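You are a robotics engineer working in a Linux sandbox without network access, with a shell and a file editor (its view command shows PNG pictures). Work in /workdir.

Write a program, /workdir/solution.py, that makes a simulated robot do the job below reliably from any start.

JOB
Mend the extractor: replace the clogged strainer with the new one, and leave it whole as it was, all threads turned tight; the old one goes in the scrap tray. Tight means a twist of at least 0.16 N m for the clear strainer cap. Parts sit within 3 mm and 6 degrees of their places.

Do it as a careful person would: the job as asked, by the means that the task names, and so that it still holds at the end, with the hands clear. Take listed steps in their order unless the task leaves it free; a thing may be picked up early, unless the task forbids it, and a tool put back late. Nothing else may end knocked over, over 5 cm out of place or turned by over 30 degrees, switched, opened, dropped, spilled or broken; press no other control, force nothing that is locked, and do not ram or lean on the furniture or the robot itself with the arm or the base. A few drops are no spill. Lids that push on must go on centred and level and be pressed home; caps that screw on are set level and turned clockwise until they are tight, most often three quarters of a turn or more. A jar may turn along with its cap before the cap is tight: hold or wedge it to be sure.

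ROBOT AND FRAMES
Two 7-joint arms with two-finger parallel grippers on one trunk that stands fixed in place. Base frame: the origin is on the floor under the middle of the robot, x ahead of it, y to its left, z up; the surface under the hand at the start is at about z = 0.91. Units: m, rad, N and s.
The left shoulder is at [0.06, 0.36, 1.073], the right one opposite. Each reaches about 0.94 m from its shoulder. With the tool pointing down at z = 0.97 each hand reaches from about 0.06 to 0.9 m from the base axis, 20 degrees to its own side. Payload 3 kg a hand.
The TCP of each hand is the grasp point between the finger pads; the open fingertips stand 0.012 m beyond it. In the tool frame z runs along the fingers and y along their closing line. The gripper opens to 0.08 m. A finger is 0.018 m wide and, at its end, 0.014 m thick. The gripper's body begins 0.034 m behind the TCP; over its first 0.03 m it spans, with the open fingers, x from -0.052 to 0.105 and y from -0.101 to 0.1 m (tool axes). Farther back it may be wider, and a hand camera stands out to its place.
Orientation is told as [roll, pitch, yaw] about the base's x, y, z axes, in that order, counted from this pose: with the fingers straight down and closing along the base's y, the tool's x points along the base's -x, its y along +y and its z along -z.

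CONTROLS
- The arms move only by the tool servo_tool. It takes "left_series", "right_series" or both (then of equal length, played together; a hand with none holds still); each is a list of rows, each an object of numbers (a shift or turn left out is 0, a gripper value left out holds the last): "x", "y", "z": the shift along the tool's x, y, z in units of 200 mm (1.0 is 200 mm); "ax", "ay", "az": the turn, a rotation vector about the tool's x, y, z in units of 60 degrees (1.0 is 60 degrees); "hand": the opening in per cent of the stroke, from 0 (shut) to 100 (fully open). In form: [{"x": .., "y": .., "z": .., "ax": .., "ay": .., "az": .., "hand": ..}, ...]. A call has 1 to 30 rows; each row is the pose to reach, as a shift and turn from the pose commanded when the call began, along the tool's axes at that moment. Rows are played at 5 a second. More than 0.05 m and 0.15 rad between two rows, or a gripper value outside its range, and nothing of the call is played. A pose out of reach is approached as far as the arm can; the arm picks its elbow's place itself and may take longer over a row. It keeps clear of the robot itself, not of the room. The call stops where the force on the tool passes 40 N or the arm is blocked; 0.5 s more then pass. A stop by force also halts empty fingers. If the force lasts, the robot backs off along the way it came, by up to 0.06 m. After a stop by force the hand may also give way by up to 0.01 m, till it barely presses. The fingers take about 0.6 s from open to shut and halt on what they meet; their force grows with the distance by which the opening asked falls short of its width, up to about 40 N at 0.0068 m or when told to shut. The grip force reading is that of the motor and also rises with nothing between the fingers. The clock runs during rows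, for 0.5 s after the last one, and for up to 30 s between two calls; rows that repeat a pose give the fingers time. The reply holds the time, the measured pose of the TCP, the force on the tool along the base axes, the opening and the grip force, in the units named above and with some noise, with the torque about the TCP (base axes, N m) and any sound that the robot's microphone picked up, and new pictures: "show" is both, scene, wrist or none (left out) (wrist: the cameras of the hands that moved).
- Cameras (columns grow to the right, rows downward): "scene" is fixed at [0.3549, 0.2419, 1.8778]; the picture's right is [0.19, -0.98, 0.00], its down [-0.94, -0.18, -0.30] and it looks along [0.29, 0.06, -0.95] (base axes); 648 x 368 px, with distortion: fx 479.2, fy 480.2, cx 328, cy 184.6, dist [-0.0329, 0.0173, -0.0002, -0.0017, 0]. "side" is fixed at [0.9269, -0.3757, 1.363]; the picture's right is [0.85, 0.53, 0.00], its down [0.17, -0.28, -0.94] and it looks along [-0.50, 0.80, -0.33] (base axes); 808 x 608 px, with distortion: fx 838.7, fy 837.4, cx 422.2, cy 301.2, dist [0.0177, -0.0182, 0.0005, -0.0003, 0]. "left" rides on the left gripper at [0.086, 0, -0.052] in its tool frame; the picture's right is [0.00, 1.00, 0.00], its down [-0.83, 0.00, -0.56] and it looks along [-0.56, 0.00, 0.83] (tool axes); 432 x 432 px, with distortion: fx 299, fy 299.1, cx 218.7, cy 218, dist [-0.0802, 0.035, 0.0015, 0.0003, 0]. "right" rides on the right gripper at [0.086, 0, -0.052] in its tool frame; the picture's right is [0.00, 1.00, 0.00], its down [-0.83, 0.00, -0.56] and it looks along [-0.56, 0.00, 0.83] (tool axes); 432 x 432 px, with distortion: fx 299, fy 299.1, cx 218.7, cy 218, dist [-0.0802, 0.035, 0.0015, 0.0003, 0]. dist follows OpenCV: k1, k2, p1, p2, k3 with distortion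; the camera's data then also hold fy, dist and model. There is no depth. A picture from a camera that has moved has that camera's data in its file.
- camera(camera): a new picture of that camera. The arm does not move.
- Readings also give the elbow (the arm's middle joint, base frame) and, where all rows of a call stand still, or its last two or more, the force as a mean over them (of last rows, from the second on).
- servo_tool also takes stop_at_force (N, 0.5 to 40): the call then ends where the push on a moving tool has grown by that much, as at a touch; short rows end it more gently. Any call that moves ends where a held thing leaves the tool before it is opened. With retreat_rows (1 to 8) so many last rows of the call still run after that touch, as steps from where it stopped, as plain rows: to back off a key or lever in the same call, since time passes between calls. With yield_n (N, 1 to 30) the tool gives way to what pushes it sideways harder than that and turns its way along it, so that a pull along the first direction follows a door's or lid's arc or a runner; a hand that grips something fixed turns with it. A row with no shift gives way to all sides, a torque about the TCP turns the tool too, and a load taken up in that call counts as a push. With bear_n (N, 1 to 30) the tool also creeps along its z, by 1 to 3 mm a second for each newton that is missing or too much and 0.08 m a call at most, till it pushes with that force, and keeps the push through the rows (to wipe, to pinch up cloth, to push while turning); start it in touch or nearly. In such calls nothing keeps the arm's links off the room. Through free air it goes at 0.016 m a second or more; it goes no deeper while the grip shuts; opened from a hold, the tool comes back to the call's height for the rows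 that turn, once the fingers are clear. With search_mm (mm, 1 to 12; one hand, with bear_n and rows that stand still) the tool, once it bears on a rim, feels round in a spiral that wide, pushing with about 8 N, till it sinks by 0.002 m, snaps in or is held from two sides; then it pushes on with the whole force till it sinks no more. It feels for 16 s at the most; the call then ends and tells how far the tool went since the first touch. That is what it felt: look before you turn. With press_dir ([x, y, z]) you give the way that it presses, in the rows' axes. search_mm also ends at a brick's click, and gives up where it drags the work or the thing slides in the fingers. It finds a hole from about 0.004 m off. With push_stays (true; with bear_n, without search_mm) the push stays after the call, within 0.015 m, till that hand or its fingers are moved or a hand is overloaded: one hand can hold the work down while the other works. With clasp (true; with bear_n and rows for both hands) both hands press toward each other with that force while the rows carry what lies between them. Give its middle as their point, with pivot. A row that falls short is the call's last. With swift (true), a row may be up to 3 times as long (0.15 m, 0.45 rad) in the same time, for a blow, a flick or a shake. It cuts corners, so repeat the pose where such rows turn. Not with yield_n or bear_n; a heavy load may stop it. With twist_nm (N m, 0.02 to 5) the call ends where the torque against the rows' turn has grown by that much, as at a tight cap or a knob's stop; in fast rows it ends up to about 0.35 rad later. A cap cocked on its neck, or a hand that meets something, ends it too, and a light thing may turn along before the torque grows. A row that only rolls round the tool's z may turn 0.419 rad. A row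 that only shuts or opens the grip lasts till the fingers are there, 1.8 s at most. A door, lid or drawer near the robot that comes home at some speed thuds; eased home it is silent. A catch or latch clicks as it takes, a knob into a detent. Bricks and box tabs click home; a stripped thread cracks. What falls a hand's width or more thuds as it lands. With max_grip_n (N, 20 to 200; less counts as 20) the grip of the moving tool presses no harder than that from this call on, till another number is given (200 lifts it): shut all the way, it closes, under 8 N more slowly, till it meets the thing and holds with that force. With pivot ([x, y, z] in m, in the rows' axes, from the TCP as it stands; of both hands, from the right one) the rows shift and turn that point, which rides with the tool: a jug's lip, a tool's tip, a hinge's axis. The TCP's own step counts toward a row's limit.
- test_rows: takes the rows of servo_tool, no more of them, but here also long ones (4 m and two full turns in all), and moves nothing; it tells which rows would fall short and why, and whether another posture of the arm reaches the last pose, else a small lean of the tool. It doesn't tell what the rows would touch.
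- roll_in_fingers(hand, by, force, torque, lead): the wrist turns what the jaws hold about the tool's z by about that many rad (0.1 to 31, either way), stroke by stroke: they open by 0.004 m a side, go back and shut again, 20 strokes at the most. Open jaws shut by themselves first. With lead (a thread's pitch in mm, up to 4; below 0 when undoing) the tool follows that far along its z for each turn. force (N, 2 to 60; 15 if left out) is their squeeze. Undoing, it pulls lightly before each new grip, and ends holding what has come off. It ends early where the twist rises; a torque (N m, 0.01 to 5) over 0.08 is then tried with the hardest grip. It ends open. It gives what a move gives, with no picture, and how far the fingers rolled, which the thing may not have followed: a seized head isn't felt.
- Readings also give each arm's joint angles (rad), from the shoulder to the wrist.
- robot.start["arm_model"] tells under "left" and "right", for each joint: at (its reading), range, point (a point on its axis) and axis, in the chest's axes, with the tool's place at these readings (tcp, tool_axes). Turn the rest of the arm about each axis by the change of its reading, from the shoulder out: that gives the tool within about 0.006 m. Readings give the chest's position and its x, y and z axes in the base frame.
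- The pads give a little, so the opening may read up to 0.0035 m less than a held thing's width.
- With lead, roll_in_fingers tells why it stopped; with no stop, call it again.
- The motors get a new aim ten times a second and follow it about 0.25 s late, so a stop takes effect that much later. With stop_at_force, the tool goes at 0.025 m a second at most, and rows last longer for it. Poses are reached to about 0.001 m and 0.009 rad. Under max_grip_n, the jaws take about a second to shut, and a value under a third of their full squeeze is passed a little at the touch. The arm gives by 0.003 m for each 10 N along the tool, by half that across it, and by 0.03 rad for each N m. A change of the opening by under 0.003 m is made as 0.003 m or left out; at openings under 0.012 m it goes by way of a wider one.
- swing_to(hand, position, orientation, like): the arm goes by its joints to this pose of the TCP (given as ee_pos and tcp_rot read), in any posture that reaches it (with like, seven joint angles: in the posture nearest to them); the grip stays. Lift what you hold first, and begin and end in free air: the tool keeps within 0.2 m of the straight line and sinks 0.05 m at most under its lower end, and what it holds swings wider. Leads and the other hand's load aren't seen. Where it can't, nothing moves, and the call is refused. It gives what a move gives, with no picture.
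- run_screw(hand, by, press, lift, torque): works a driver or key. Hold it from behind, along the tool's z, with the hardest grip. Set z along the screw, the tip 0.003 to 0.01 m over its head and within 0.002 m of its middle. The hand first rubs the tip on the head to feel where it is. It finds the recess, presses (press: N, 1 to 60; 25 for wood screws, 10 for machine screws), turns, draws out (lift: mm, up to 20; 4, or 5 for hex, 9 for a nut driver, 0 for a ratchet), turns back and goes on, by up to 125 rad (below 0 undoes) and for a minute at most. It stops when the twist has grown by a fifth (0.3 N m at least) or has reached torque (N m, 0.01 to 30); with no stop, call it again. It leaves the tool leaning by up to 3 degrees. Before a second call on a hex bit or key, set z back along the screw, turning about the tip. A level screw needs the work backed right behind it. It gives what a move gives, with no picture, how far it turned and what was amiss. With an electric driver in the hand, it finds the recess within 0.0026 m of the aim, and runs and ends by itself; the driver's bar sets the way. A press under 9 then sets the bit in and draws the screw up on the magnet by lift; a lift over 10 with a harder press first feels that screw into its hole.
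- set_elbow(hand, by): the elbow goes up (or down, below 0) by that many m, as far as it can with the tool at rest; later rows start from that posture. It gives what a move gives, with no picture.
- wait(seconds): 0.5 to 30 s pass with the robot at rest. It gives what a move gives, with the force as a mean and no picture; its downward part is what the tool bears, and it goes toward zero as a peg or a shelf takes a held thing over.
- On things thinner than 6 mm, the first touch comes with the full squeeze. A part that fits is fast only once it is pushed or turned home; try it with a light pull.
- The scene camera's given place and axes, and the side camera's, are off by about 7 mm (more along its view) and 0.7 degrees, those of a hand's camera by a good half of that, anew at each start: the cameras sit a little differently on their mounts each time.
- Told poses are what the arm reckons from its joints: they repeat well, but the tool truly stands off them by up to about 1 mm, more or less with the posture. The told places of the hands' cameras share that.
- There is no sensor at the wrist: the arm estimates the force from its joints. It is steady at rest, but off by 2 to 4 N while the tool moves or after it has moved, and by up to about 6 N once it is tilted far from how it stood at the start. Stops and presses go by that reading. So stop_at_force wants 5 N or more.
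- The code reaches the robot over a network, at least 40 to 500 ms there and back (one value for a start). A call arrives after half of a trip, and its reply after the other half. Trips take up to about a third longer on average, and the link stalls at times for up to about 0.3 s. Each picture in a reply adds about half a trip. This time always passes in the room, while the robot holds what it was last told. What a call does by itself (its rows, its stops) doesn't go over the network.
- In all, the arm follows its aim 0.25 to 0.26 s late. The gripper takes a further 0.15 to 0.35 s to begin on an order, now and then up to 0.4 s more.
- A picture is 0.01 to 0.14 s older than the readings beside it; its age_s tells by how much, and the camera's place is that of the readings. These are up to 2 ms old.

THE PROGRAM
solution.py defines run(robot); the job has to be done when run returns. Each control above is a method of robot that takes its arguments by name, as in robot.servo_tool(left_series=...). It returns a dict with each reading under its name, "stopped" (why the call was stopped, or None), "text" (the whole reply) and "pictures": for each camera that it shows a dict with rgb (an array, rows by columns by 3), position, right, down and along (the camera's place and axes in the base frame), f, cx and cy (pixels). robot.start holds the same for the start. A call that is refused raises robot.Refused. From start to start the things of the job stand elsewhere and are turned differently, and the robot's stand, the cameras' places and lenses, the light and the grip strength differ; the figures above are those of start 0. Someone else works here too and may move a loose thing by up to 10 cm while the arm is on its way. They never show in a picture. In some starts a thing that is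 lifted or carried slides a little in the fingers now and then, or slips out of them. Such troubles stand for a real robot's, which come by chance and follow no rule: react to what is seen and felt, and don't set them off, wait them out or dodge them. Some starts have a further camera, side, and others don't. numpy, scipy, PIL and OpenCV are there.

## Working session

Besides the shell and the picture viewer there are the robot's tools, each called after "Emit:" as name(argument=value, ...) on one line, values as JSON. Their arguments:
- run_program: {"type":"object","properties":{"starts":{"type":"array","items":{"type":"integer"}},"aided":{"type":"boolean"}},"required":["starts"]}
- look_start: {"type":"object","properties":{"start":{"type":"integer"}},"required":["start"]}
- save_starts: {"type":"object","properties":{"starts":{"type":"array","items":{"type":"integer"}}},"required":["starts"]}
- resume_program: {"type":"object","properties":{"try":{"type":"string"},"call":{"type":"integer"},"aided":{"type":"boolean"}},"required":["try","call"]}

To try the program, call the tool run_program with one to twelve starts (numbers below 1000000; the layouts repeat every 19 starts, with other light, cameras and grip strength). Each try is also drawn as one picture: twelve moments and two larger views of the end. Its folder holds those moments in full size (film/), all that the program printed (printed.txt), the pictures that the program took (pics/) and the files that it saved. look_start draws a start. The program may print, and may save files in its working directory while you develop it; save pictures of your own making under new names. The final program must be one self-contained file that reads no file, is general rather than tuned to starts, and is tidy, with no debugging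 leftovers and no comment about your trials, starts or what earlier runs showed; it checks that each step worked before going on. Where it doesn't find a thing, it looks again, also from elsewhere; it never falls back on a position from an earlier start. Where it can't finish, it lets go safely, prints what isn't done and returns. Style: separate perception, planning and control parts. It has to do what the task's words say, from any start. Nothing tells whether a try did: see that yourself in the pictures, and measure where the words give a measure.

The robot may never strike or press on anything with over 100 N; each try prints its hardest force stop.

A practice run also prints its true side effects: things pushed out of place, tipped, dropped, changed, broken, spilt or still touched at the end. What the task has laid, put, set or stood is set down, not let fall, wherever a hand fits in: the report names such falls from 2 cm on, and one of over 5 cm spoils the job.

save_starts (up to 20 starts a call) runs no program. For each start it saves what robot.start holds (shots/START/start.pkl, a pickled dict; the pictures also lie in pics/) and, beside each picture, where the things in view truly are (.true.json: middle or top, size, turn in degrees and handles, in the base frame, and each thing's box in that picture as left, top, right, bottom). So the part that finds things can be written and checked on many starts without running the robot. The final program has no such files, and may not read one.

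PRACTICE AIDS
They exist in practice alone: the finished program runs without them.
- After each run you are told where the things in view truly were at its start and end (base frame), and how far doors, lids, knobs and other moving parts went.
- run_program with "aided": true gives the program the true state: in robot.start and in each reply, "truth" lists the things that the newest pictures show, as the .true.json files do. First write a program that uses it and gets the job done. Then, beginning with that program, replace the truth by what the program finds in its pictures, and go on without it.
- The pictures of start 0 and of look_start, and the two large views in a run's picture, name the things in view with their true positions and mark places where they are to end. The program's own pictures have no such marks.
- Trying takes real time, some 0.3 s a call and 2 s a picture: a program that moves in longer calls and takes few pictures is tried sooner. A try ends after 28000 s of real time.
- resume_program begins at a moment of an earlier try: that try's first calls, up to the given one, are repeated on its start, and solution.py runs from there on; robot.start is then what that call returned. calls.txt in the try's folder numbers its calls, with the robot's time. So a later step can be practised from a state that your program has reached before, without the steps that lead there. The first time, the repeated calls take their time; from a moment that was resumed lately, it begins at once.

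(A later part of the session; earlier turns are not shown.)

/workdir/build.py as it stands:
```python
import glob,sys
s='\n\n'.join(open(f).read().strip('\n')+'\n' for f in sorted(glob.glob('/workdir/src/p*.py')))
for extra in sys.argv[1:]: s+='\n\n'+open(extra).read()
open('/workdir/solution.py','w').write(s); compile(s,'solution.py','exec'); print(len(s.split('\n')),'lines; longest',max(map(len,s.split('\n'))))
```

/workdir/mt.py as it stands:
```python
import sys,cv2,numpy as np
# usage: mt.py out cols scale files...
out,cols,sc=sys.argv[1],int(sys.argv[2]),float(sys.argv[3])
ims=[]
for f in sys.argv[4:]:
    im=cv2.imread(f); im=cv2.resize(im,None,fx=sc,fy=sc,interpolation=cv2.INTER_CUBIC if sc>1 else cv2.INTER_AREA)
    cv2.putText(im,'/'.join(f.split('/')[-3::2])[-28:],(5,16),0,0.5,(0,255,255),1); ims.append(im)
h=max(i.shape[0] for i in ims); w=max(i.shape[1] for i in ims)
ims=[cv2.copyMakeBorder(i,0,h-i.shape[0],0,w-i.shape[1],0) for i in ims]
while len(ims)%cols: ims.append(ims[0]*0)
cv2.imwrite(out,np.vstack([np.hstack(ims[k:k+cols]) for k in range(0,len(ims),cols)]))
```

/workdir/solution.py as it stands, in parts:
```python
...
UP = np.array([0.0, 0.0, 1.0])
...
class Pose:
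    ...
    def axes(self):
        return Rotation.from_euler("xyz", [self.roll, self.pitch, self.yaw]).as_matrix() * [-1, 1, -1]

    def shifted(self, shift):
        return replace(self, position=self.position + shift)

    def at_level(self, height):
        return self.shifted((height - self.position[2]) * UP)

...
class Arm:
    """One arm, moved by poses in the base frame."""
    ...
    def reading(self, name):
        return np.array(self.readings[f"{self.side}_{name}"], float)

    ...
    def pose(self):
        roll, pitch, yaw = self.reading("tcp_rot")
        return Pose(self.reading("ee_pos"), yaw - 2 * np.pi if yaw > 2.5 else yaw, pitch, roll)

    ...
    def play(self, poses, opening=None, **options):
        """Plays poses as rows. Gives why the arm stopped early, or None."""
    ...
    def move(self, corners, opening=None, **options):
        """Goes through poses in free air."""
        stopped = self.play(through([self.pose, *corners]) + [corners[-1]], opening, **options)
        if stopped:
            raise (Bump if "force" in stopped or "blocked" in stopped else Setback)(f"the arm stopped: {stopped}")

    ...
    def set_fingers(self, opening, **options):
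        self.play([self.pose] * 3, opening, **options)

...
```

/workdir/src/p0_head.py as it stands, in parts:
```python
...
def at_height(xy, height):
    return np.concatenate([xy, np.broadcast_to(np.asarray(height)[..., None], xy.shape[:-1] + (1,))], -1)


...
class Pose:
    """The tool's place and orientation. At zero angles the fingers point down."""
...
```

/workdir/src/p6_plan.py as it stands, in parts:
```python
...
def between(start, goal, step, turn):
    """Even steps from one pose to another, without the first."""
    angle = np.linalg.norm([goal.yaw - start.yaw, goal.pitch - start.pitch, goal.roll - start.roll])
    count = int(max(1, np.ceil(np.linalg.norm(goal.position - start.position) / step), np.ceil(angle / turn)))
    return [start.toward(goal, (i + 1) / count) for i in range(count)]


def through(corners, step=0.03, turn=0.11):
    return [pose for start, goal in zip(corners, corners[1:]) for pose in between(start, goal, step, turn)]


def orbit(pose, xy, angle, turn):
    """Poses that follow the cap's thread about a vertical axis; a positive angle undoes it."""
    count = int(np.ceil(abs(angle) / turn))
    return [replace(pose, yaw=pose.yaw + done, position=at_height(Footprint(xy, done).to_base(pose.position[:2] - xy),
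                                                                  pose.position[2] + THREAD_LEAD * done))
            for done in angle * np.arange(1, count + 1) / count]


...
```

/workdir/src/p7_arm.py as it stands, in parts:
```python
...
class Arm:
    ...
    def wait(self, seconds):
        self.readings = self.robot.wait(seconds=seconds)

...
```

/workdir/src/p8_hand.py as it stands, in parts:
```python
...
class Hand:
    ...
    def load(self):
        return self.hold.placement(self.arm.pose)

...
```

View /workdir/v/a538.png

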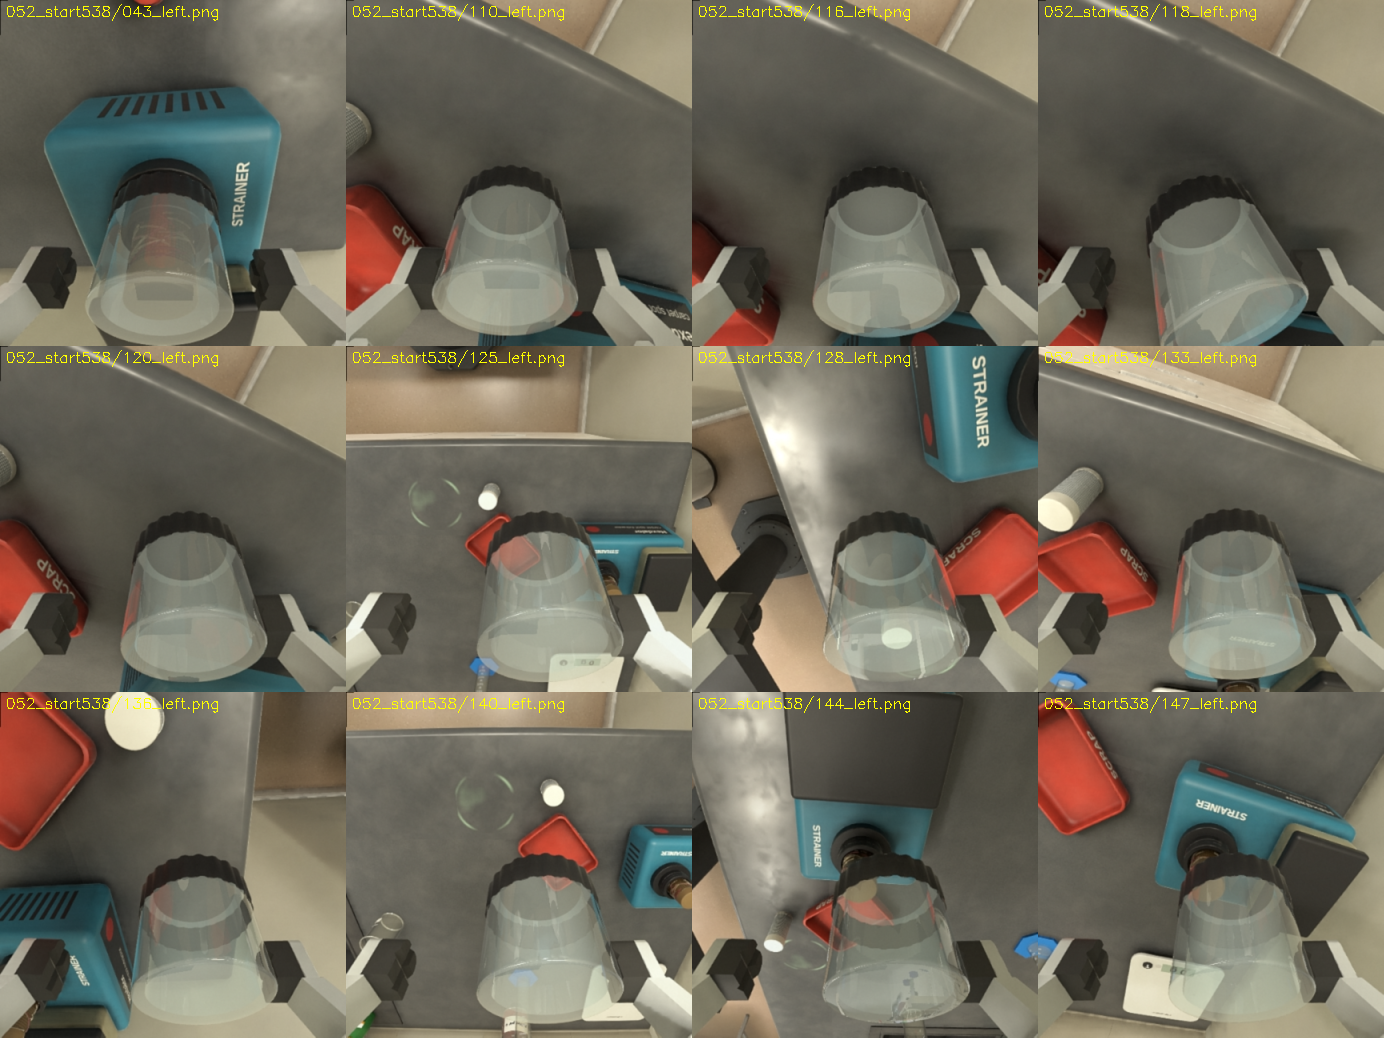

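```bash
cd /workdir; P=runs/052_start538/pics; python3 mt.py v/a538.png 6 0.55 $P/150_left.png $P/154_left.png $P/157_left.png $P/160_left.png $P/166_left.png $P/170_left.png $P/173_left.png $P/176_left.png $P/190_left.png $P/193_left.png $P/197_left.png $P/200_left.png $P/226_left.png $P/229_left.png $P/232_left.png $P/236_left.png $P/251_left.png $P/260_left.png; sed -n 1,75p src/p2_outline.py; cat $P/110_left.json; ls dev
```

```text
@dataclass(frozen=True)
class Part:
    """A round part. Heights count from its foot. A tone tells whether an edge is brighter (+1) or darker (-1)
    on its inner or lower side, or may look either way (0)."""
    name: str
    height: float
    radius: float
    sections: tuple          # radius, from height, to height, tone
    rings: tuple = ()        # radius, height, tone, weight: lines round the wall
    discs: tuple = ()        # radius, height, tone, side: inner circles, seen from above (+1) or below (-1)
    grip_force: float = 25.0
    tint: tuple = None       # of its head: log of red over green and of green over blue

    @property
    def width(self):
        return 2 * self.radius

    def rest_height(self, tilt):
        """Of its middle over a level support."""
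        return self.height / 2 * np.abs(np.cos(tilt)) + self.radius * np.abs(np.sin(tilt))


CAP = Part("cap", 0.050, 0.025, ((0.0253, 0.0, 0.0148, -1), (0.0250, 0.0148, 0.050, 1)),
           rings=((0.0253, 0.0148, -1, 1.0),), discs=((0.0202, 0.0485, 1, 1), (0.0202, 0.0, 0, -1)), grip_force=200.0)
NEW = Part("new strainer", 0.056, 0.0135, ((0.0133, 0.0, 0.045, 1), (0.0136, 0.045, 0.056, 0)),
           rings=((0.0135, 0.006, 1, 0.4), (0.0135, 0.045, -1, 0.7), (0.0135, 0.056, 0, 0.4)), tint=(0.05, 0.1))
OLD = Part("clogged strainer", 0.056, 0.0135, ((0.0132, 0.0, 0.045, 0), (0.0136, 0.045, 0.056, 0)),
           rings=((0.0132, 0.006, 0, 0.3), (0.0135, 0.045, 0, 0.5), (0.0135, 0.056, 0, 0.4)), tint=(0.3, 0.42))
FLANGE = Part("flange", 0.010, 0.027, ((0.0269, 0.0, 0.010, -1),))
CLOSED = Part("flange with cap", 0.060, 0.027,
              ((0.0269, 0.0, 0.0100, -1), (0.0253, 0.0100, 0.0248, -1), (0.0250, 0.0248, 0.060, 1)),
              rings=((0.0253, 0.0248, -1, 1.0),), discs=((0.0202, 0.0585, 1, 1),))
COARSE, FINE = 8, 24         # points on each line or arc of an outline


def outline(part, centres, axes, eye, n):
    """Points on the edges of a part as seen from `eye`, for many poses at once.

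    Gives points, their tangents, the side that counts as outside, weights and the inside's tone."""
    axis = axes[:, None]
    foot = centres[:, None] - axis * part.height / 2
    eye_height = ((eye - foot) * axis).sum(-1, keepdims=True)
    sideways = eye - foot - eye_height * axis + 1e-7
    front = unit(sideways)
    beside = np.cross(axis, front)
    distance = np.linalg.norm(sideways, axis=-1, keepdims=True)
    steps = ((np.arange(n) + 0.5) / n).astype(centres.dtype)[None, :, None]
    pieces = []

    def add(points, tangents, outside, length, tone):
        shape = points.shape
        pieces.append((points, np.broadcast_to(tangents, shape), np.broadcast_to(outside, shape),
                       *(np.broadcast_to(values, shape[:2] + (1,))[..., 0] for values in (length / n, tone))))

    def arc(radius, height, start, end, outside, tone, weight=1.0):
        angle = start + (end - start) * steps
        radial = np.cos(angle) * front + np.sin(angle) * beside
        add(foot + height * axis + radius * radial, np.cross(axis, radial), radial if outside is None else outside,
            weight * radius * (end - start), tone)

    def limb_angle(radius):
        return np.arccos(np.minimum(radius / distance, 1))

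    for radius, low, high, tone in part.sections:
        limb = limb_angle(radius)
        for side in (1, -1):
            radial = np.cos(limb) * front + side * np.sin(limb) * beside
            seen = np.minimum(distance / np.hypot(distance, eye_height - low), limb)
            add(foot + (low + (high - low) * steps) * axis + radius * radial, axis, radial, (high - low) * seen, tone)
    for section, height, sign in ((part.sections[0], 0.0, -1), (part.sections[-1], part.height, 1)):
        limb = limb_angle(section[0])
        faces_eye = sign * (eye_height - height) > 0
        arc(section[0], height, np.where(faces_eye, limb, -limb), np.where(faces_eye, 2 * np.pi - limb, limb),
            sign * axis, np.where(faces_eye & (sign < 0), 0, section[3]))
    for radius, height, tone, weight in part.rings:
{"position": [0.4842, 0.3313, 1.0359], "right": [-0.3923, 0.9198, 0.0054], "down": [0.7639, 0.3225, 0.5589], "along": [0.5123, 0.2234, -0.8292], "f": 299.0, "cx": 218.7, "cy": 218.0, "fy": 299.1, "dist": [-0.0802, 0.035, 0.0015, 0.0003, 0], "model": "radial", "age_s": 0.11}aid1.py
base.py
cal1.pkl
cal1.py
cal2.pkl
cal2.py
cal3.pkl
cal3.py
cam.py
cases.pkl
common.py
cover.npy
crops.py
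dims.py
drop1.py
e1.py
e2.py
e3.py
e4.py
e5.py
ed.py
lg.sh
pos.py
show.py
sol_016.py
sol_035.py
sol_040.py
sol_045.py
sol_051.py
t_504.py
t_cases.py
t_cover.py
t_held.py
t_local.py
t_misc.py
t_onward.py
t_opts.py
t_sag.py
t_scene.py
t_search.py
t_sim.py
t_sim2.py
t_sim3.py
t_swing.py
t_vp.py
trace.py
troub.py
x_cases.py
x_drop.py
x_drop1.py
x_elb.py
x_moved.py
x_par.py
x_reach.py
x_res.py
x_res318.py
x_res411.py
x_res504.py
x_strip.py
x_stuck.py
x_tight.py
```

View /workdir/v/a538.png

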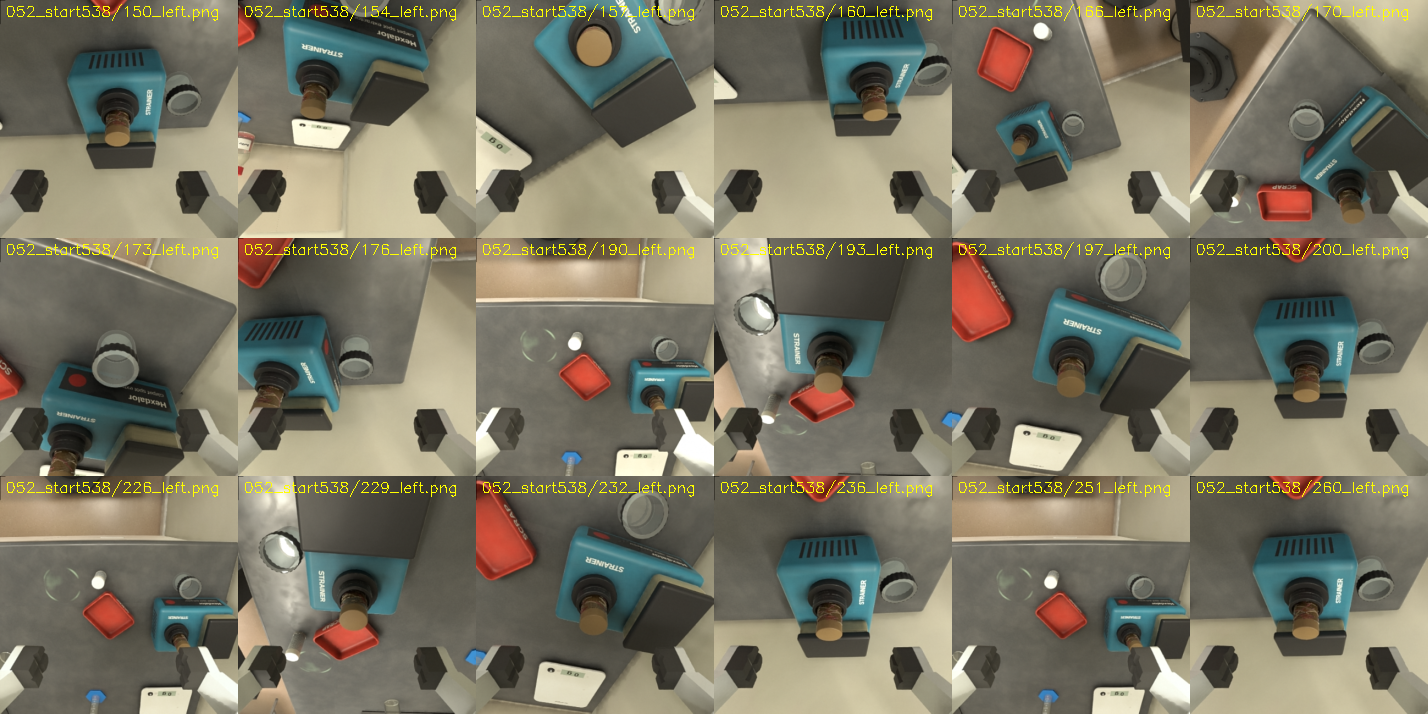

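```bash
cd /workdir
grep -n -E "regrip_cap|release|lower|lift|check_hold|grip " runs/020_start313/log.txt | cut -c1-190 | head -24; echo; for d in runs/019_start30[1-9] runs/028_start40*; do grep -m1 -E " lower" $d/log.txt | cut -c1-170; done; cat dev/x_stuck.py dev/x_strip.py | cut -c1-200
```

```text
13:  65.0 grip cap -> None | P([0.6797 0.4416 1.0353] y1.49 p0.00) w 0.0494 F [ 3.2 -0.7  0.8] Tz 0.16 hold -0.0004 0.0138 0.000 foot 0.0853 (4s)
15:  79.4 regrip_cap  -> None | P([0.6799 0.4421 1.035 ] y-1.20 p-0.01) w 0.0494 F [ 1.6  0.7 -0.8] Tz 0.11 hold 0.0000 0.0140 0.000 foot 0.0849 (9s)
17:  99.5 regrip_cap  -> None | P([0.6799 0.4421 1.037 ] y-1.20 p-0.00) w 0.0490 F [0.6 0.7 2. ] Tz 0.09 hold 0.0000 0.0140 0.000 foot 0.0869 (10s)
19: 119.2 regrip_cap  -> None | P([0.6796 0.4414 1.039 ] y-1.20 p0.00) w 0.0490 F [ 1.9 -0.1 -0.5] Tz 0.15 hold 0.0000 0.0140 0.000 foot 0.0889 (10s)
21: 139.2 regrip_cap  -> None | P([0.6796 0.4415 1.0414] y-1.20 p0.00) w 0.0490 F [ 1.7  0.9 -0.2] Tz 0.01 hold 0.0000 0.0140 0.000 foot 0.0913 (9s)
23: 158.7 regrip_cap  -> None | P([0.6793 0.4413 1.043 ] y-1.20 p-0.00) w 0.0494 F [1.4 0.3 0.6] Tz 0.01 hold 0.0000 0.0140 0.000 foot 0.0929 (9s)
25: 169.0 lift  -> None | P([0.68   0.4417 1.0822] y1.50 p-0.01) w 0.0494 F [ 1.3  2.6 -0.8] Tz 0.08 hold 0.0000 0.0140 0.000 foot 0.1321 (3s)
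30: 181.2 check_hold  -> view | P([0.5478 0.4416 0.9838] y0.00 p0.00) w 0.0494 F [2.  0.6 1.2] Tz 0.01 hold 0.0013 0.0171 0.003 foot 0.0305 (2s)
32: 189.4 lower  -> -0.0005 | P([0.5488 0.4423 0.9528] y0.00 p0.00) w 0.0494 F [ 1.4  0.1 -0.1] Tz -0.05 hold 0.0013 0.0171 0.003 foot -0.0005 (24s)
33: 192.0 release  -> None | P([0.5486 0.4424 1.0076] y0.00 p0.00) w 0.0745 F [ 1.1  2.2 -2.6] Tz -0.09  (3s)

 181.0 lower  -> -0.0001 | P([0.6028 0.2255 0.9495] y0.20 p-0.01) w 0.0494 F [ 0.5 -2.6  0.1] Tz 0.02 hold 0.0000 0.0140 0.000 foot -0.0001 (21s)
 202.6 lower  -> 0.0004 | P([0.7516 0.2626 0.9494] y1.30 p-0.00) w 0.0493 F [ 1.2 -0.4  1.3] Tz -0.04 hold 0.0000 0.0140 0.000 foot 0.0004 (21s)
 177.7 lower  -> -0.0008 | P([0.6074 0.3358 0.949 ] y0.40 p-0.00) w 0.0493 F [ 0.7 -0.1  2.6] Tz -0.01 hold 0.0000 0.0140 0.000 foot -0.0008 (16s)
 175.8 lower  -> 0.0005 | P([0.7557 0.3231 0.9505] y1.60 p0.00) w 0.0495 F [-0.4  0.9  1. ] Tz -0.07 hold 0.0000 0.0140 0.000 foot 0.0005 (16s)
 220.5 lower  -> 0.0004 | P([0.7176 0.2668 0.9505] y1.30 p0.02) w 0.0491 F [-0.2  0.6  0.1] Tz 0.10 hold 0.0021 0.0150 0.023 foot 0.0004 (20s)
 201.7 lower  -> -0.0007 | P([0.5223 0.2957 0.9488] y0.70 p-0.01) w 0.0492 F [-1.3  0.2  0.3] Tz -0.10 hold 0.0000 0.0140 0.000 foot -0.0007 (20s)
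 225.0 lower  -> 0.0001 | P([0.6591 0.3283 0.9489] y0.20 p0.01) w 0.0495 F [ 1.4 -1.6 -0.5] Tz -0.03 hold 0.0023 0.0138 0.014 foot 0.0001 (21s)
 210.7 lower  -> 0.0000 | P([0.5973 0.415  0.9489] y-0.00 p0.00) w 0.0494 F [-0.1  1.2  0.9] Tz 0.05 hold 0.0000 0.0140 0.000 foot 0.0000 (22s)
 180.0 lower  -> 0.0006 | P([0.5985 0.3998 0.9493] y-0.00 p-0.01) w 0.0493 F [ 0.5  1.2 -0.9] Tz 0.00 hold 0.0000 0.0140 0.000 foot 0.0006 (21s)
 226.0 lower  -> 0.0003 | P([0.5214 0.288  0.9488] y0.20 p-0.00) w 0.0493 F [-0.5 -0.6 -2. ] Tz 0.10 hold 0.0000 0.0140 0.000 foot 0.0003 (31s)
 229.0 lower  -> 0.0020 | P([0.6613 0.328  0.9519] y0.60 p0.00) w 0.0493 F [0.2 0.2 0.7] Tz 0.05 hold 0.0000 0.0140 0.000 foot 0.0020 (30s)
 193.6 lower  -> -0.0011 | P([0.5979 0.3932 0.9484] y-0.00 p0.00) w 0.0496 F [ 0.7 -0.8  2.4] Tz 0.39 hold 0.0000 0.0140 0.000 foot -0.0011 (32s)
 201.4 lower  -> 0.0011 | P([0.6093 0.3151 0.9495] y0.40 p0.00) w 0.0491 F [0.7 0.2 0.6] Tz -0.10 hold 0.0000 0.0140 0.000 foot 0.0011 (32s)
 209.5 lower  -> 0.0009 | P([0.5646 0.3622 0.9499] y0.80 p0.00) w 0.0494 F [-0.9  1.1 -0.1] Tz -0.11 hold 0.0000 0.0140 0.000 foot 0.0009 (31s)
 209.1 lower  -> 0.0006 | P([0.5005 0.4035 0.9498] y0.00 p0.01) w 0.0495 F [ 0.6 -0.4 -1. ] Tz -0.01 hold 0.0015 0.0133 0.008 foot 0.0006 (36s)
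 194.9 lower  -> -0.0006 | P([0.7857 0.2676 0.9474] y1.30 p0.00) w 0.0495 F [-0.4  1.4 -0.4] Tz 0.25 hold 0.0000 0.0140 0.000 foot -0.0006 (30s)
 183.9 lower  -> 0.0000 | P([0.5488 0.4088 0.9495] y0.10 p-0.00) w 0.0496 F [1.  1.3 2.1] Tz 0.04 hold 0.0000 0.0140 0.000 foot 0.0000 (28s)
 201.8 lower  -> -0.0010 | P([0.4942 0.4509 0.9483] y0.01 p0.00) w 0.0496 F [1.2 0.7 0.2] Tz -0.02 hold 0.0000 0.0140 0.000 foot -0.0010 (27s)
def run(robot):
    arm = Arm(robot, 'left'); p0 = arm.pose
    def see(tag):
        v = arm.look(); p = arm.pose
        best = max((fit_near([v], CAP, Placement(np.array([p.position[0], p.position[1], z]), UP), reach=.024) for z in {.936, round(p.position[2] - .0171, 3)}), key=lambda s: s.score)
        print(tag, p.position.round(4), 'w %.4f' % arm.opening, arm.reading('contact_force'), 'S %.2f' % best.score, ((best.placement.centre - p.position) @ p.axes).round(4))
    side = p0.axes[:, 1]
    for f in (14, 22, 32):
        r = arm.play(between(arm.pose, p0.shifted(-.012 * UP), .001, .1), stop_at_force=f); print(r and r[:60], arm.pose.position, arm.reading('contact_force'))
        arm.move([arm.pose.shifted(-.004 * side + .001 * UP)]); see('side %d' % f)
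        arm.move([arm.pose.shifted(.004 * side)])
def run(robot):
    job = STATE['job'] = Job(robot); h = job.hand
    job.arm.mount_error = np.array([-0.0045, 0.0015, -0.0016, 0.0032, -0.0057, -0.001])
    job.scene.counter = 0.9111; job.scene.wall = .61
    h.part, h.hold = CAP, Hold(.0013, .0171, .003)
    pl = Arm.play
    def play(self, poses, *a, **k):
        r = pl(self, poses, *a, **k); note('play', poses[-1].position, k, '->', brief(self.pose), self.reading('contact_force'), r); return r
    Arm.play = play
    h.release()
    v = job.arm.look()
    print(fit_near([v], CAP, settled(replace(job.scene, extractor=Footprint(np.array([.6795,.4424]),1.57), tray=Footprint(np.array([.7,.2]),0.)), CAP, job.scene.parts[CAP])))
```

```bash
cd /workdir; python3 - <<'E'
import cv2,numpy as np
P='runs/052_start538/pics/'
ims=[]
for n in ('110','116','118','120','125','128'):
    im=cv2.imread(P+n+'_left.png')[230:432,200:432]
    ims.append(cv2.resize(im,None,fx=2.2,fy=2.2,interpolation=cv2.INTER_CUBIC))
cv2.imwrite('v/a538.png',np.vstack([np.hstack(ims[:3]),np.hstack(ims[3:])]))
E
```

```text
(no output)
```

View /workdir/v/a538.png

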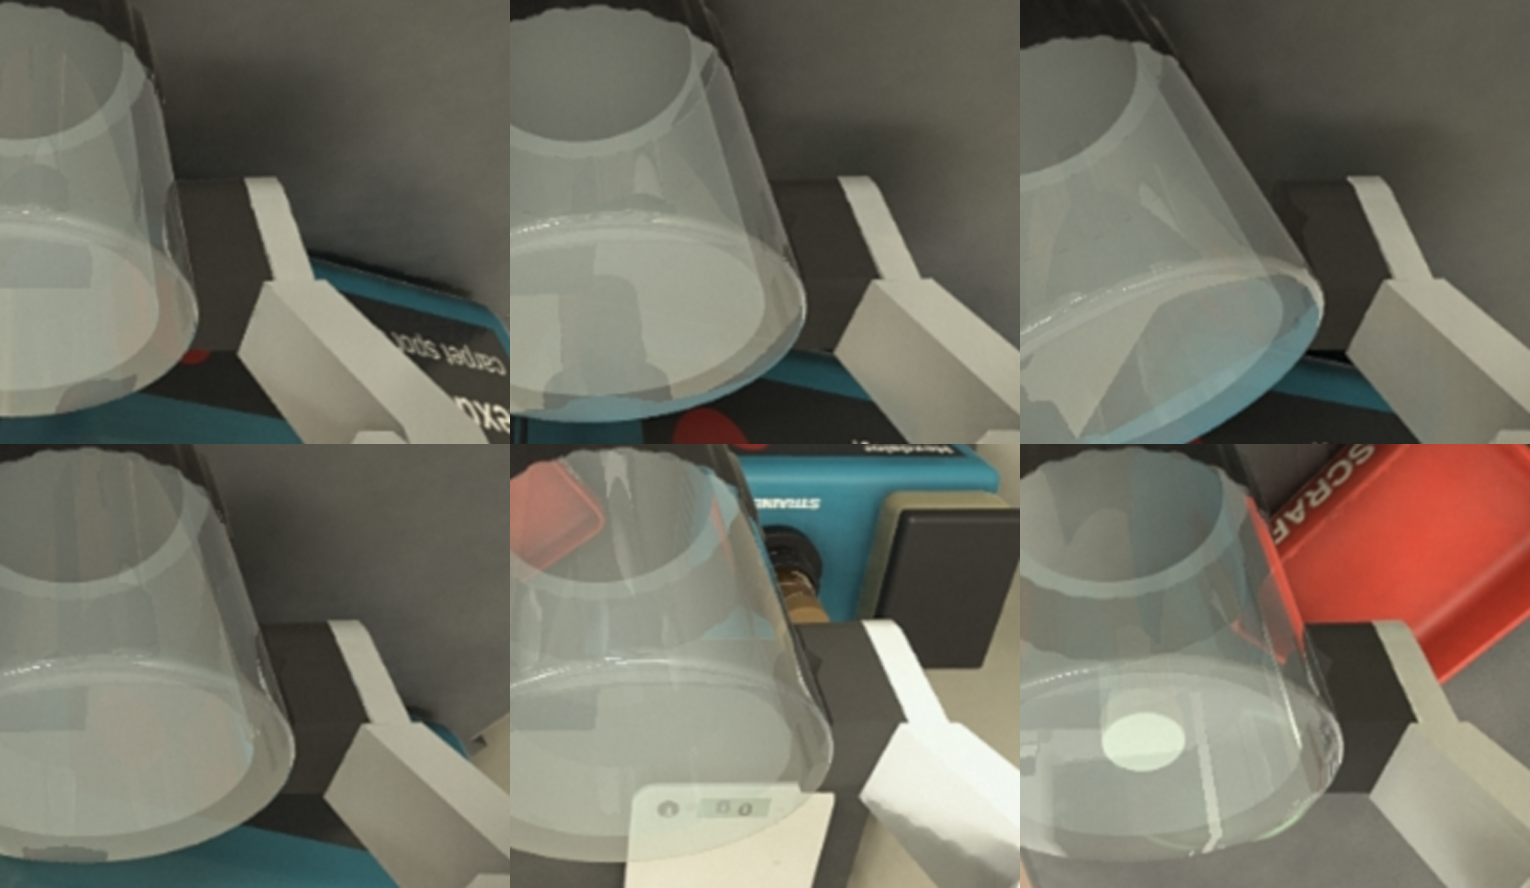

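```bash
cd /workdir; cat > dev/x_cling.py <<'E'
np.set_printoptions(precision=4, suppress=True, linewidth=200)
def run(robot):
    arm = Arm(robot, 'left'); p0 = arm.pose; side = p0.axes[:, 1]
    def see(tag, r=None):
        t = [x for x in robot.camera(camera='left')['truth'] if 'cap' in x.get('name', '')]
        p = arm.pose
        print(tag, p.position - p0.position, 'w %.4f' % arm.opening, arm.reading('contact_force').round(1), arm.reading('ft_torque').round(2), (r or '')[:40],
              ((np.array(t[0]['middle']) - p.position) @ p.axes, {k: v for k, v in t[0].items() if k in ('tilt', 'yaw', 'tilt_deg')}) if t else None)
    def lift():
        arm.set_fingers(.074); arm.move([arm.pose.at_level(p0.position[2] + .008)]); see('lift')
    see('start')
    experiment(arm, p0, side, see, lift)
E
cat > dev/x_e.py <<'E'
def experiment(arm, p0, side, see, lift):
    print(arm.robot.camera(camera='left')['truth'][:2])
    arm.set_fingers(0.0, max_grip_n=20); arm.set_fingers(0.0); see('regrip20')
    arm.set_fingers(.074); see('open')
    arm.set_fingers(0.0, max_grip_n=200); arm.set_fingers(0.0); see('regrip200')
    arm.set_fingers(.074); see('open')
    arm.set_fingers(.054); see('guide')
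    for d in (.002,.004,.006,.008,.010,.013,.016):
        r = arm.play([p0.shifted(-d*UP)]*2, stop_at_force=35); see('down %.3f' % d, r)
        if r: break
    arm.set_fingers(.074); see('open')
    lift()
E
cp solution.py dev/sol_051.py; python3 build.py dev/x_e.py dev/x_cling.py; md5sum solution.py
```

```text
1819 lines; longest 158
7f799c1f87e11b8787f5a2c7bb221faf  solution.py
```

Emit:
resume_program(try="052_start538", call=92, aided=true)

```text
start 538: the program crashed; ended at 202 s after 1 calls; force stops 0; side effects: ex cap is still touched; picture: runs/053_start538/film.png
truly, at the start (base frame, m): strainer middle [0.568, 0.268, 0.938], turned 11.0 degrees; clear strainer cap middle [0.68, 0.442, 1.02], turned -90.0 degrees; clogged strainer middle [0.68, 0.442, 1.013], turned -90.0 degrees; scrap top [0.67, 0.286, 0.914], turned -141.0 degrees; scrap tray middle [0.67, 0.286, 0.922], turned -141.0 degrees; dirty beaker middle [0.83, -0.04, 0.946], turned -30.0 degrees
truly, at the end (base frame, m): strainer middle [0.568, 0.268, 0.938], turned 11.0 degrees; clear strainer cap middle [0.56, 0.376, 0.936], turned -101.0 degrees; clogged strainer middle [0.679, 0.441, 1.013], turned -90.0 degrees; scrap top [0.67, 0.286, 0.914], turned -141.0 degrees; scrap tray middle [0.67, 0.286, 0.922], turned -141.0 degrees; extractor middle [0.68, 0.484, 0.964], turned -90.0 degrees; top wide drawer middle [0.722, 0.275, 0.752], slid to 0.0 (shut 0.0, open 0.42); kitchen scale tare button middle [0.964, 0.415, 0.929], slid to -0.0 (shut 0.0, open 0.002); middle wide drawer middle [0.712, 0.275, 0.537], slid to 0.0 (shut 0.0, open 0.42)
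truly, parts that move: kitchen scale tare button slides from 0 (shut) to 2 (open) mm: -0 at the start, -0 to -0 on the way, -0 at the end; top wide drawer slides from 0 (shut) to 420 (open) mm: 0 at the start, 0 to 0 on the way, 0 at the end; middle wide drawer slides from 0 (shut) to 420 (open) mm: 0 at the start, 0 to 0 on the way, 0 at the end
Traceback (most recent call last):
  File "solution.py", line 1817, in run
    see('start')
    ~~~^^^^^^^^^
  File "solution.py", line 1814, in see
    ((np.array(t[0]['middle']) - p.position) @ p.axes, {k: v for k, v in t[0].items() if k in ('tilt', 'yaw', 'tilt_deg')}) if t else None)
               ~~~~^^^^^^^^^^
KeyError: 'middle'
```

```bash
cd /workdir; f=$(ls shots/*/pics/*left.true.json | head -1); python3 -c "
import json,glob
for f in sorted(glob.glob('shots/*/pics/*.true.json'))[:3]:
    d=json.load(open(f)); print(json.dumps(d)[:700])
"; grep -n "truth" dev/base.py dev/aid1.py | head
```

```text
{"time_s": 0.0, "things": [{"name": "strainer", "centre": [0.685, 0.184, 0.938], "size": [0.027, 0.027, 0.056], "yaw": 168.0, "tilt": 0, "foot_top_z": [0.91, 0.966], "box": [37, 296, 64, 330]}, {"name": "clear strainer cap", "centre": [0.68, 0.442, 1.02], "size": [0.05, 0.05, 0.05], "yaw": -90.0, "tilt": 0, "foot_top_z": [0.995, 1.045], "box": [175, 335, 213, 385]}, {"name": "clogged strainer", "centre": [0.68, 0.442, 1.013], "size": [0.027, 0.027, 0.056], "yaw": -90.0, "tilt": 0, "foot_top_z": [0.985, 1.041], "box": [185, 348, 205, 378]}, {"name": "scrap", "top": [0.607, 0.327, 0.914], "size": [0.104, 0.084], "yaw": 162.0}, {"name": "extractor", "centre": [0.68, 0.485, 0.964], "size": [0.17
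{"time_s": 0.0, "things": [{"name": "strainer", "centre": [0.685, 0.184, 0.938], "size": [0.027, 0.027, 0.056], "yaw": 168.0, "tilt": 0, "foot_top_z": [0.91, 0.966], "box": [318, 231, 347, 269]}, {"name": "clear strainer cap", "centre": [0.68, 0.442, 1.02], "size": [0.05, 0.05, 0.05], "yaw": -90.0, "tilt": 0, "foot_top_z": [0.995, 1.045]}, {"name": "clogged strainer", "centre": [0.68, 0.442, 1.013], "size": [0.027, 0.027, 0.056], "yaw": -90.0, "tilt": 0, "foot_top_z": [0.985, 1.041]}, {"name": "scrap", "top": [0.607, 0.327, 0.914], "size": [0.104, 0.084], "yaw": 162.0}, {"name": "extractor", "centre": [0.68, 0.485, 0.964], "size": [0.17, 0.12, 0.108], "yaw": -90.0, "tilt": 0, "foot_top_z": [
{"time_s": 0.0, "things": [{"name": "strainer", "centre": [0.685, 0.184, 0.938], "size": [0.027, 0.027, 0.056], "yaw": 168.0, "tilt": 0, "foot_top_z": [0.91, 0.966], "box": [371, 165, 386, 185]}, {"name": "clear strainer cap", "centre": [0.68, 0.442, 1.02], "size": [0.05, 0.05, 0.05], "yaw": -90.0, "tilt": 0, "foot_top_z": [0.995, 1.045], "box": [236, 125, 266, 158]}, {"name": "clogged strainer", "centre": [0.68, 0.442, 1.013], "size": [0.027, 0.027, 0.056], "yaw": -90.0, "tilt": 0, "foot_top_z": [0.985, 1.041], "box": [243, 131, 259, 151]}, {"name": "scrap", "top": [0.607, 0.327, 0.914], "size": [0.104, 0.084], "yaw": 162.0}, {"name": "extractor", "centre": [0.68, 0.485, 0.964], "size": [0.
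dev/base.py:8:        s.r=robot; s.side=side; s.last=robot.start; s.truth={}; s.note(robot.start)
dev/base.py:11:        tr=rep.get('truth') or []
dev/base.py:13:        for t in tr: s.truth[t['name']]=t
dev/aid1.py:21:        s.data.append(dict(tag=tag,cam=c,pic=p,truth={t['name']:t for t in L.last['truth']},known=dict(L.truth),p=L.p,R=L.R,w=float(L.g('gripper_width'))))
dev/aid1.py:24:            t=L.truth.get(k)
dev/aid1.py:31:        t=s.L.truth[k]; return np.array(t.get('centre',t.get('top')))
dev/aid1.py:52:            if L.truth[name]['tilt']>10: raise RuntimeError('lying')
dev/aid1.py:108:            L.rel([0,0,a/6.283*.004],[0,0,a],twist_nm=.35,turn=.1); st=bool(L.last['stopped']); print('do',k,L.p[2],L.g('tcp_rot')[2],L.g('contact_force'),L.g('ft_torque')[2],st,s.L.truth[CAP]['yaw'])
dev/aid1.py:112:                    L.rel(rv=[0,0,.02],hold=1); tz.append((float(L.g('ft_torque')[2]),float(L.g('tcp_rot')[2]),s.L.truth[CAP]['yaw']))
```

```bash
cd /workdir; sed -i "s/t\[0\]\['middle'\]/t[0]['centre']/" dev/x_cling.py; sed -i "/truth'\]\[:2\]/d" dev/x_e.py; python3 build.py dev/x_e.py dev/x_cling.py
```

```text
1818 lines; longest 158
```

Emit:
resume_program(try="052_start538", call=92, aided=true)

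```text
start 538: the program ran to its end; ended at 227 s after 26 calls; force stops 1, the hardest at 40 N; side effects: ex cap is still touched; picture: runs/054_start538/film.png
truly, at the start (base frame, m): strainer middle [0.568, 0.268, 0.938], turned 11.0 degrees; clear strainer cap middle [0.68, 0.442, 1.02], turned -90.0 degrees; clogged strainer middle [0.68, 0.442, 1.013], turned -90.0 degrees; scrap top [0.67, 0.286, 0.914], turned -141.0 degrees; scrap tray middle [0.67, 0.286, 0.922], turned -141.0 degrees; dirty beaker middle [0.83, -0.04, 0.946], turned -30.0 degrees
truly, at the end (base frame, m): strainer middle [0.568, 0.268, 0.938], turned 11.0 degrees; clear strainer cap middle [0.561, 0.377, 0.943], turned -101.0 degrees; clogged strainer middle [0.679, 0.441, 1.013], turned -90.0 degrees; scrap top [0.67, 0.286, 0.914], turned -141.0 degrees; scrap tray middle [0.67, 0.286, 0.922], turned -141.0 degrees; extractor middle [0.68, 0.484, 0.964], turned -90.0 degrees; top wide drawer middle [0.722, 0.275, 0.752], slid to 0.0 (shut 0.0, open 0.42); kitchen scale tare button middle [0.964, 0.415, 0.929], slid to -0.0 (shut 0.0, open 0.002)
truly, parts that move: top wide drawer slides from 0 (shut) to 420 (open) mm: 0 at the start, 0 to 0 on the way, 0 at the end; kitchen scale tare button slides from 0 (shut) to 2 (open) mm: -0 at the start, -0 to -0 on the way, -0 at the end; middle wide drawer slides from 0 (shut) to 420 (open) mm: 0 at the start, 0 to 0 on the way, 0 at the end
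start [0. 0. 0.] w 0.0729 [ 0.6  0.3 -0.3] [-0.02 -0.09  0.02]  (array([0.0012, 0.0116, 0.0157]), {'yaw': -101.0, 'tilt': 2})
regrip20 [0. 0. 0.] w 0.0491 [ 0.4  0.2 -0.3] [-0.01 -0.1   0.02]  (array([ 0.0009, -0.0005,  0.0157]), {'yaw': -101.0, 'tilt': 2})
open [0. 0. 0.] w 0.0741 [ 0.6  0.1 -0.2] [-0.01 -0.08  0.03]  (array([0.0012, 0.0116, 0.0157]), {'yaw': -101.0, 'tilt': 2})
regrip200 [0. 0. 0.] w 0.0491 [ 0.6  0.2 -0.2] [-0.02 -0.09  0.03]  (array([ 0.0009, -0.0005,  0.0157]), {'yaw': -101.0, 'tilt': 2})
open [0. 0. 0.] w 0.0741 [ 0.6  0.2 -0.3] [-0.04 -0.1   0.02]  (array([0.0012, 0.0116, 0.0157]), {'yaw': -101.0, 'tilt': 2})
guide [0. 0. 0.] w 0.0542 [ 0.7  0.1 -0.3] [-0.02 -0.09  0.03]  (array([0.0011, 0.0017, 0.0157]), {'yaw': -101.0, 'tilt': 2})
down 0.002 [ 0.0001 -0.0001 -0.0001] w 0.0542 [-0.4 -0.1  3.5] [ 0.07 -0.03  0.06]  (array([0.0011, 0.0018, 0.0156]), {'yaw': -101.0, 'tilt': 1})
down 0.004 [ 0.0003 -0.0003 -0.0002] w 0.0542 [-3.1 -0.7 12. ] [0.28 0.1  0.12]  (array([0.0013, 0.002 , 0.0165]), {'yaw': -101.0, 'tilt': 1})
down 0.006 [ 0.0004 -0.0001 -0.0002] w 0.0542 [-4.  -1.2 22.9] [0.52 0.3  0.19]  (array([0.0015, 0.0019, 0.0155]), {'yaw': -100.0, 'tilt': 1})
down 0.008 [ 0.0019  0.0006 -0.0001] w 0.0542 [-0.8 -0.4  4.2] [ 0.13  0.11 -0.01] stopped in row 2 (left hand): the force  (array([0.0008, 0.0018, 0.0166]), {'yaw': -101.0, 'tilt': 1})
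open [ 0.0022  0.0004 -0.0001] w 0.0739 [ 0.4 -0.5  3.4] [ 0.15  0.07 -0.03]  (array([0.0012, 0.012 , 0.0157]), {'yaw': -101.0, 'tilt': 2})
lift [0.0013 0.0008 0.0074] w 0.0741 [ 1.2  0.2 -1.3] [ 0.02  0.02 -0.02]  (array([0.0014, 0.0117, 0.0162]), {'yaw': -101.0, 'tilt': 1})
```

```bash
cd /workdir; cat > dev/x_e.py <<'E'
def experiment(arm, p0, side, see, lift):
    c = p0.position + .012 * side
    arm.play([p0.shifted(-.005*UP)]*2); see('down')
    q = p0.shifted(-.005*UP)
    for a in (.3, -.3):
        ps = [replace(x, position=at_height(x.position[:2], q.position[2])) for x in orbit(q, c[:2], a, .05)]
        rel = [replace(x, position=x.position) for x in ps]
        r = arm.play(rel + rel[::-1] + [q]); see('yaw %.1f' % a, r)
    arm.play([p0]*2); see('up')
    for a in (.1, -.1, .2, -.2):
        g = replace(p0, pitch=p0.pitch + a)
        r = arm.play(between(p0, g, .002, .025) + [g]); see('pitch %.1f' % a, r)
        r = arm.play(between(g, p0, .002, .025) + [p0]); see('back', r)
    lift()
E
python3 build.py dev/x_e.py dev/x_cling.py
```

```text
1821 lines; longest 158
```

Emit:
resume_program(try="052_start538", call=92, aided=true)

```text
start 538: the program ran to its end; ended at 235 s after 28 calls; force stops 0; side effects: none; picture: runs/055_start538/film.png
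truly, at the start (base frame, m): strainer middle [0.568, 0.268, 0.938], turned 11.0 degrees; clear strainer cap middle [0.68, 0.442, 1.02], turned -90.0 degrees; clogged strainer middle [0.68, 0.442, 1.013], turned -90.0 degrees; scrap top [0.67, 0.286, 0.914], turned -141.0 degrees; scrap tray middle [0.67, 0.286, 0.922], turned -141.0 degrees; dirty beaker middle [0.83, -0.04, 0.946], turned -30.0 degrees
truly, at the end (base frame, m): strainer middle [0.568, 0.268, 0.938], turned 11.0 degrees; clear strainer cap middle [0.561, 0.357, 0.935], turned -41.0 degrees; clogged strainer middle [0.679, 0.441, 1.013], turned -90.0 degrees; scrap top [0.67, 0.286, 0.914], turned -141.0 degrees; scrap tray middle [0.67, 0.286, 0.922], turned -141.0 degrees; extractor middle [0.68, 0.484, 0.964], turned -90.0 degrees; top wide drawer middle [0.722, 0.275, 0.752], slid to 0.0 (shut 0.0, open 0.42); kitchen scale tare button middle [0.964, 0.415, 0.929], slid to -0.0 (shut 0.0, open 0.002)
truly, parts that move: top wide drawer slides from 0 (shut) to 420 (open) mm: 0 at the start, 0 to 0 on the way, 0 at the end; kitchen scale tare button slides from 0 (shut) to 2 (open) mm: -0 at the start, -0 to -0 on the way, -0 at the end; middle wide drawer slides from 0 (shut) to 420 (open) mm: 0 at the start, 0 to 0 on the way, 0 at the end
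start [0. 0. 0.] w 0.0729 [ 0.6  0.3 -0.3] [-0.02 -0.09  0.02]  (array([0.0012, 0.0116, 0.0157]), {'yaw': -101.0, 'tilt': 2})
down [ 0.0003 -0.0002 -0.0003] w 0.0729 [-2.3 -0.3  9.6] [0.27 0.1  0.17]  (array([0.0018, 0.0108, 0.0155]), {'yaw': -101.0, 'tilt': 1})
yaw 0.3 [-0.0003  0.0001 -0.0003] w 0.0729 [-4.7 -0.7 18.8] [0.62 0.5  0.16]  (array([0.0019, 0.0116, 0.0165]), {'yaw': -101.0, 'tilt': 1})
yaw -0.3 [ 0.0046  0.0022 -0.0002] w 0.0731 [ 6.8  4.3 26.4] [ 0.98  0.29 -0.19]  (array([0.001 , 0.012 , 0.0166]), {'yaw': -102.0, 'tilt': 1})
up [ 0.0004 -0.0002  0.0001] w 0.0731 [ 6.   5.2 27. ] [ 1.05  0.15 -0.2 ]  (array([0.0016, 0.0119, 0.0168]), {'yaw': -101.0, 'tilt': 1})
pitch 0.1 [0.0008 0.0013 0.0007] w 0.0735 [ 5.   7.8 25.3] [ 1.21 -0.33 -0.25]  (array([0.0012, 0.0107, 0.0145]), {'yaw': -100.0, 'tilt': 7})
back [-0.0023 -0.0023  0.0003] w 0.0731 [ 2.3  3.8 28.4] [ 0.99  0.03 -0.15]  (array([0.001 , 0.0108, 0.016 ]), {'yaw': -101.0, 'tilt': 2})
pitch -0.1 [-0.0034 -0.001  -0.0003] w 0.0731 [-7.8 -0.9 31.4] [0.73 0.99 0.19]  (array([0.002 , 0.0103, 0.0144]), {'yaw': -100.0, 'tilt': 4})
back [0.0007 0.0014 0.0002] w 0.0735 [-8.9  2.6 30.2] [0.91 0.37 0.31]  (array([0.0018, 0.0102, 0.0138]), {'yaw': -100.0, 'tilt': 6})
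pitch 0.2 [-0.0012 -0.0014 -0.0152] w 0.0729 [-0.1  0.9  0.2] [-0.03 -0.07 -0.01]  (array([ 0.0056, -0.0055,  0.0029]), {'yaw': -41.0, 'tilt': 0})
back [ 0.0003 -0.0004 -0.0001] w 0.0729 [0.4 0.5 1.4] [-0.03 -0.03  0.12]  (array([ 0.0077, -0.0058,  0.0167]), {'yaw': -41.0, 'tilt': 0})
pitch -0.2 [0.0003 0.0003 0.0006] w 0.0729 [0.8 0.4 0.6] [-0.02 -0.06  0.08]  (array([ 0.0115, -0.0065,  0.0153]), {'yaw': -41.0, 'tilt': 0})
back [-0.0003 -0.0006  0.0001] w 0.0729 [ 0.3 -0.4 -0.8] [ 0.08 -0.08 -0.01]  (array([ 0.0073, -0.0059,  0.0168]), {'yaw': -41.0, 'tilt': 0})
lift [-0.0006 -0.0004  0.0074] w 0.0729 [ 0.2  0.5 -0.2] [-0.07 -0.02 -0.02]  (array([ 0.0071, -0.0061,  0.0241]), {'yaw': -41.0, 'tilt': 0})
```

```bash
cd /workdir
cat > dev/x_stress.py <<'E'
np.set_printoptions(precision=4, suppress=True, linewidth=200)
def run(robot):
    arm = Arm(robot, 'left'); rng = np.random.default_rng(1); out = open('log.txt', 'w', buffering=1)
    def cap():
        t = [x for x in arm.readings['truth'] if 'cap' in x.get('name', '')]
        return np.array(t[0]['centre']), t[0]['yaw'], t[0]['tilt']
    robot.camera(camera='left'); arm.wait(.5)
    c = cap()[0]; arm.set_fingers(.074, max_grip_n=200)
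    depths = [.007, .008, .0087, .0094, .0101, .011, .013, .016, .019]
    stat = {d: [0, 0] for d in depths}
    for i in range(270):
        d = depths[i % len(depths)]; c, yaw, tilt = cap()
        if tilt > 10: print('tipped'); break
        goal = Pose(at_height(c[:2], .96 - d), rng.uniform(-.3, .9), rng.normal() * .015)
        goal = goal.shifted(goal.axes[:, 0] * rng.normal() * .001)
        arm.play(through([arm.pose, goal]) + [goal] * 2)
        arm.play([arm.pose] * 6, 0.0)
        w = arm.opening
        arm.play([arm.pose.shifted(.003 * UP)] * 2); arm.play([arm.pose.shifted(-.003 * UP)] * 2)
        arm.play([arm.pose] * 3, .074)
        c, y2, tilt = cap(); rel = (c - arm.pose.position) @ arm.pose.axes
        stuck = abs(rel[1]) > .007
        stat[d][0] += 1; stat[d][1] += stuck
        print(i, d, 'w %.4f' % w, rel, 'relyaw %.0f' % (y2 - np.degrees(arm.pose.yaw)), 'STUCK' if stuck else '', file=out)
        if stuck:
            p0 = arm.pose
            for a in (.2, -.2, .3, -.3, .4, -.4):
                g = replace(p0.shifted(-.003 * UP), pitch=p0.pitch + a)
                r = arm.play(between(p0, g, .002, .04) + between(g, p0, .002, .04), stop_at_force=30)
                arm.move([p0.shifted(.004 * UP)])
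                c, y2, tilt = cap()
                print('   rock', a, (c - arm.pose.position) @ arm.pose.axes, c, tilt, r and r[:50], file=out)
                arm.move([p0])
                if c[2] < .9365: break
            else:
                print('not freed'); break
    print(stat)
E
python3 build.py dev/x_stress.py; grep -n -E "^(8[5-9]|9[0-9]) " runs/052_start531/calls.txt
```

```text
1830 lines; longest 123
85:85 166.3 s servo_tool
86:86 167.1 s test_rows
87:87 178.4 s servo_tool
88:88 178.5 s camera
89:89 180.4 s servo_tool
90:90 181.4 s servo_tool
91:91 186.0 s servo_tool
92:92 187.4 s servo_tool
93:93 187.5 s camera
94:94 188.8 s servo_tool
95:95 188.9 s camera
96:96 189.6 s test_rows
97:97 192.8 s servo_tool
98:98 192.9 s camera
99:99 194.9 s servo_tool
```

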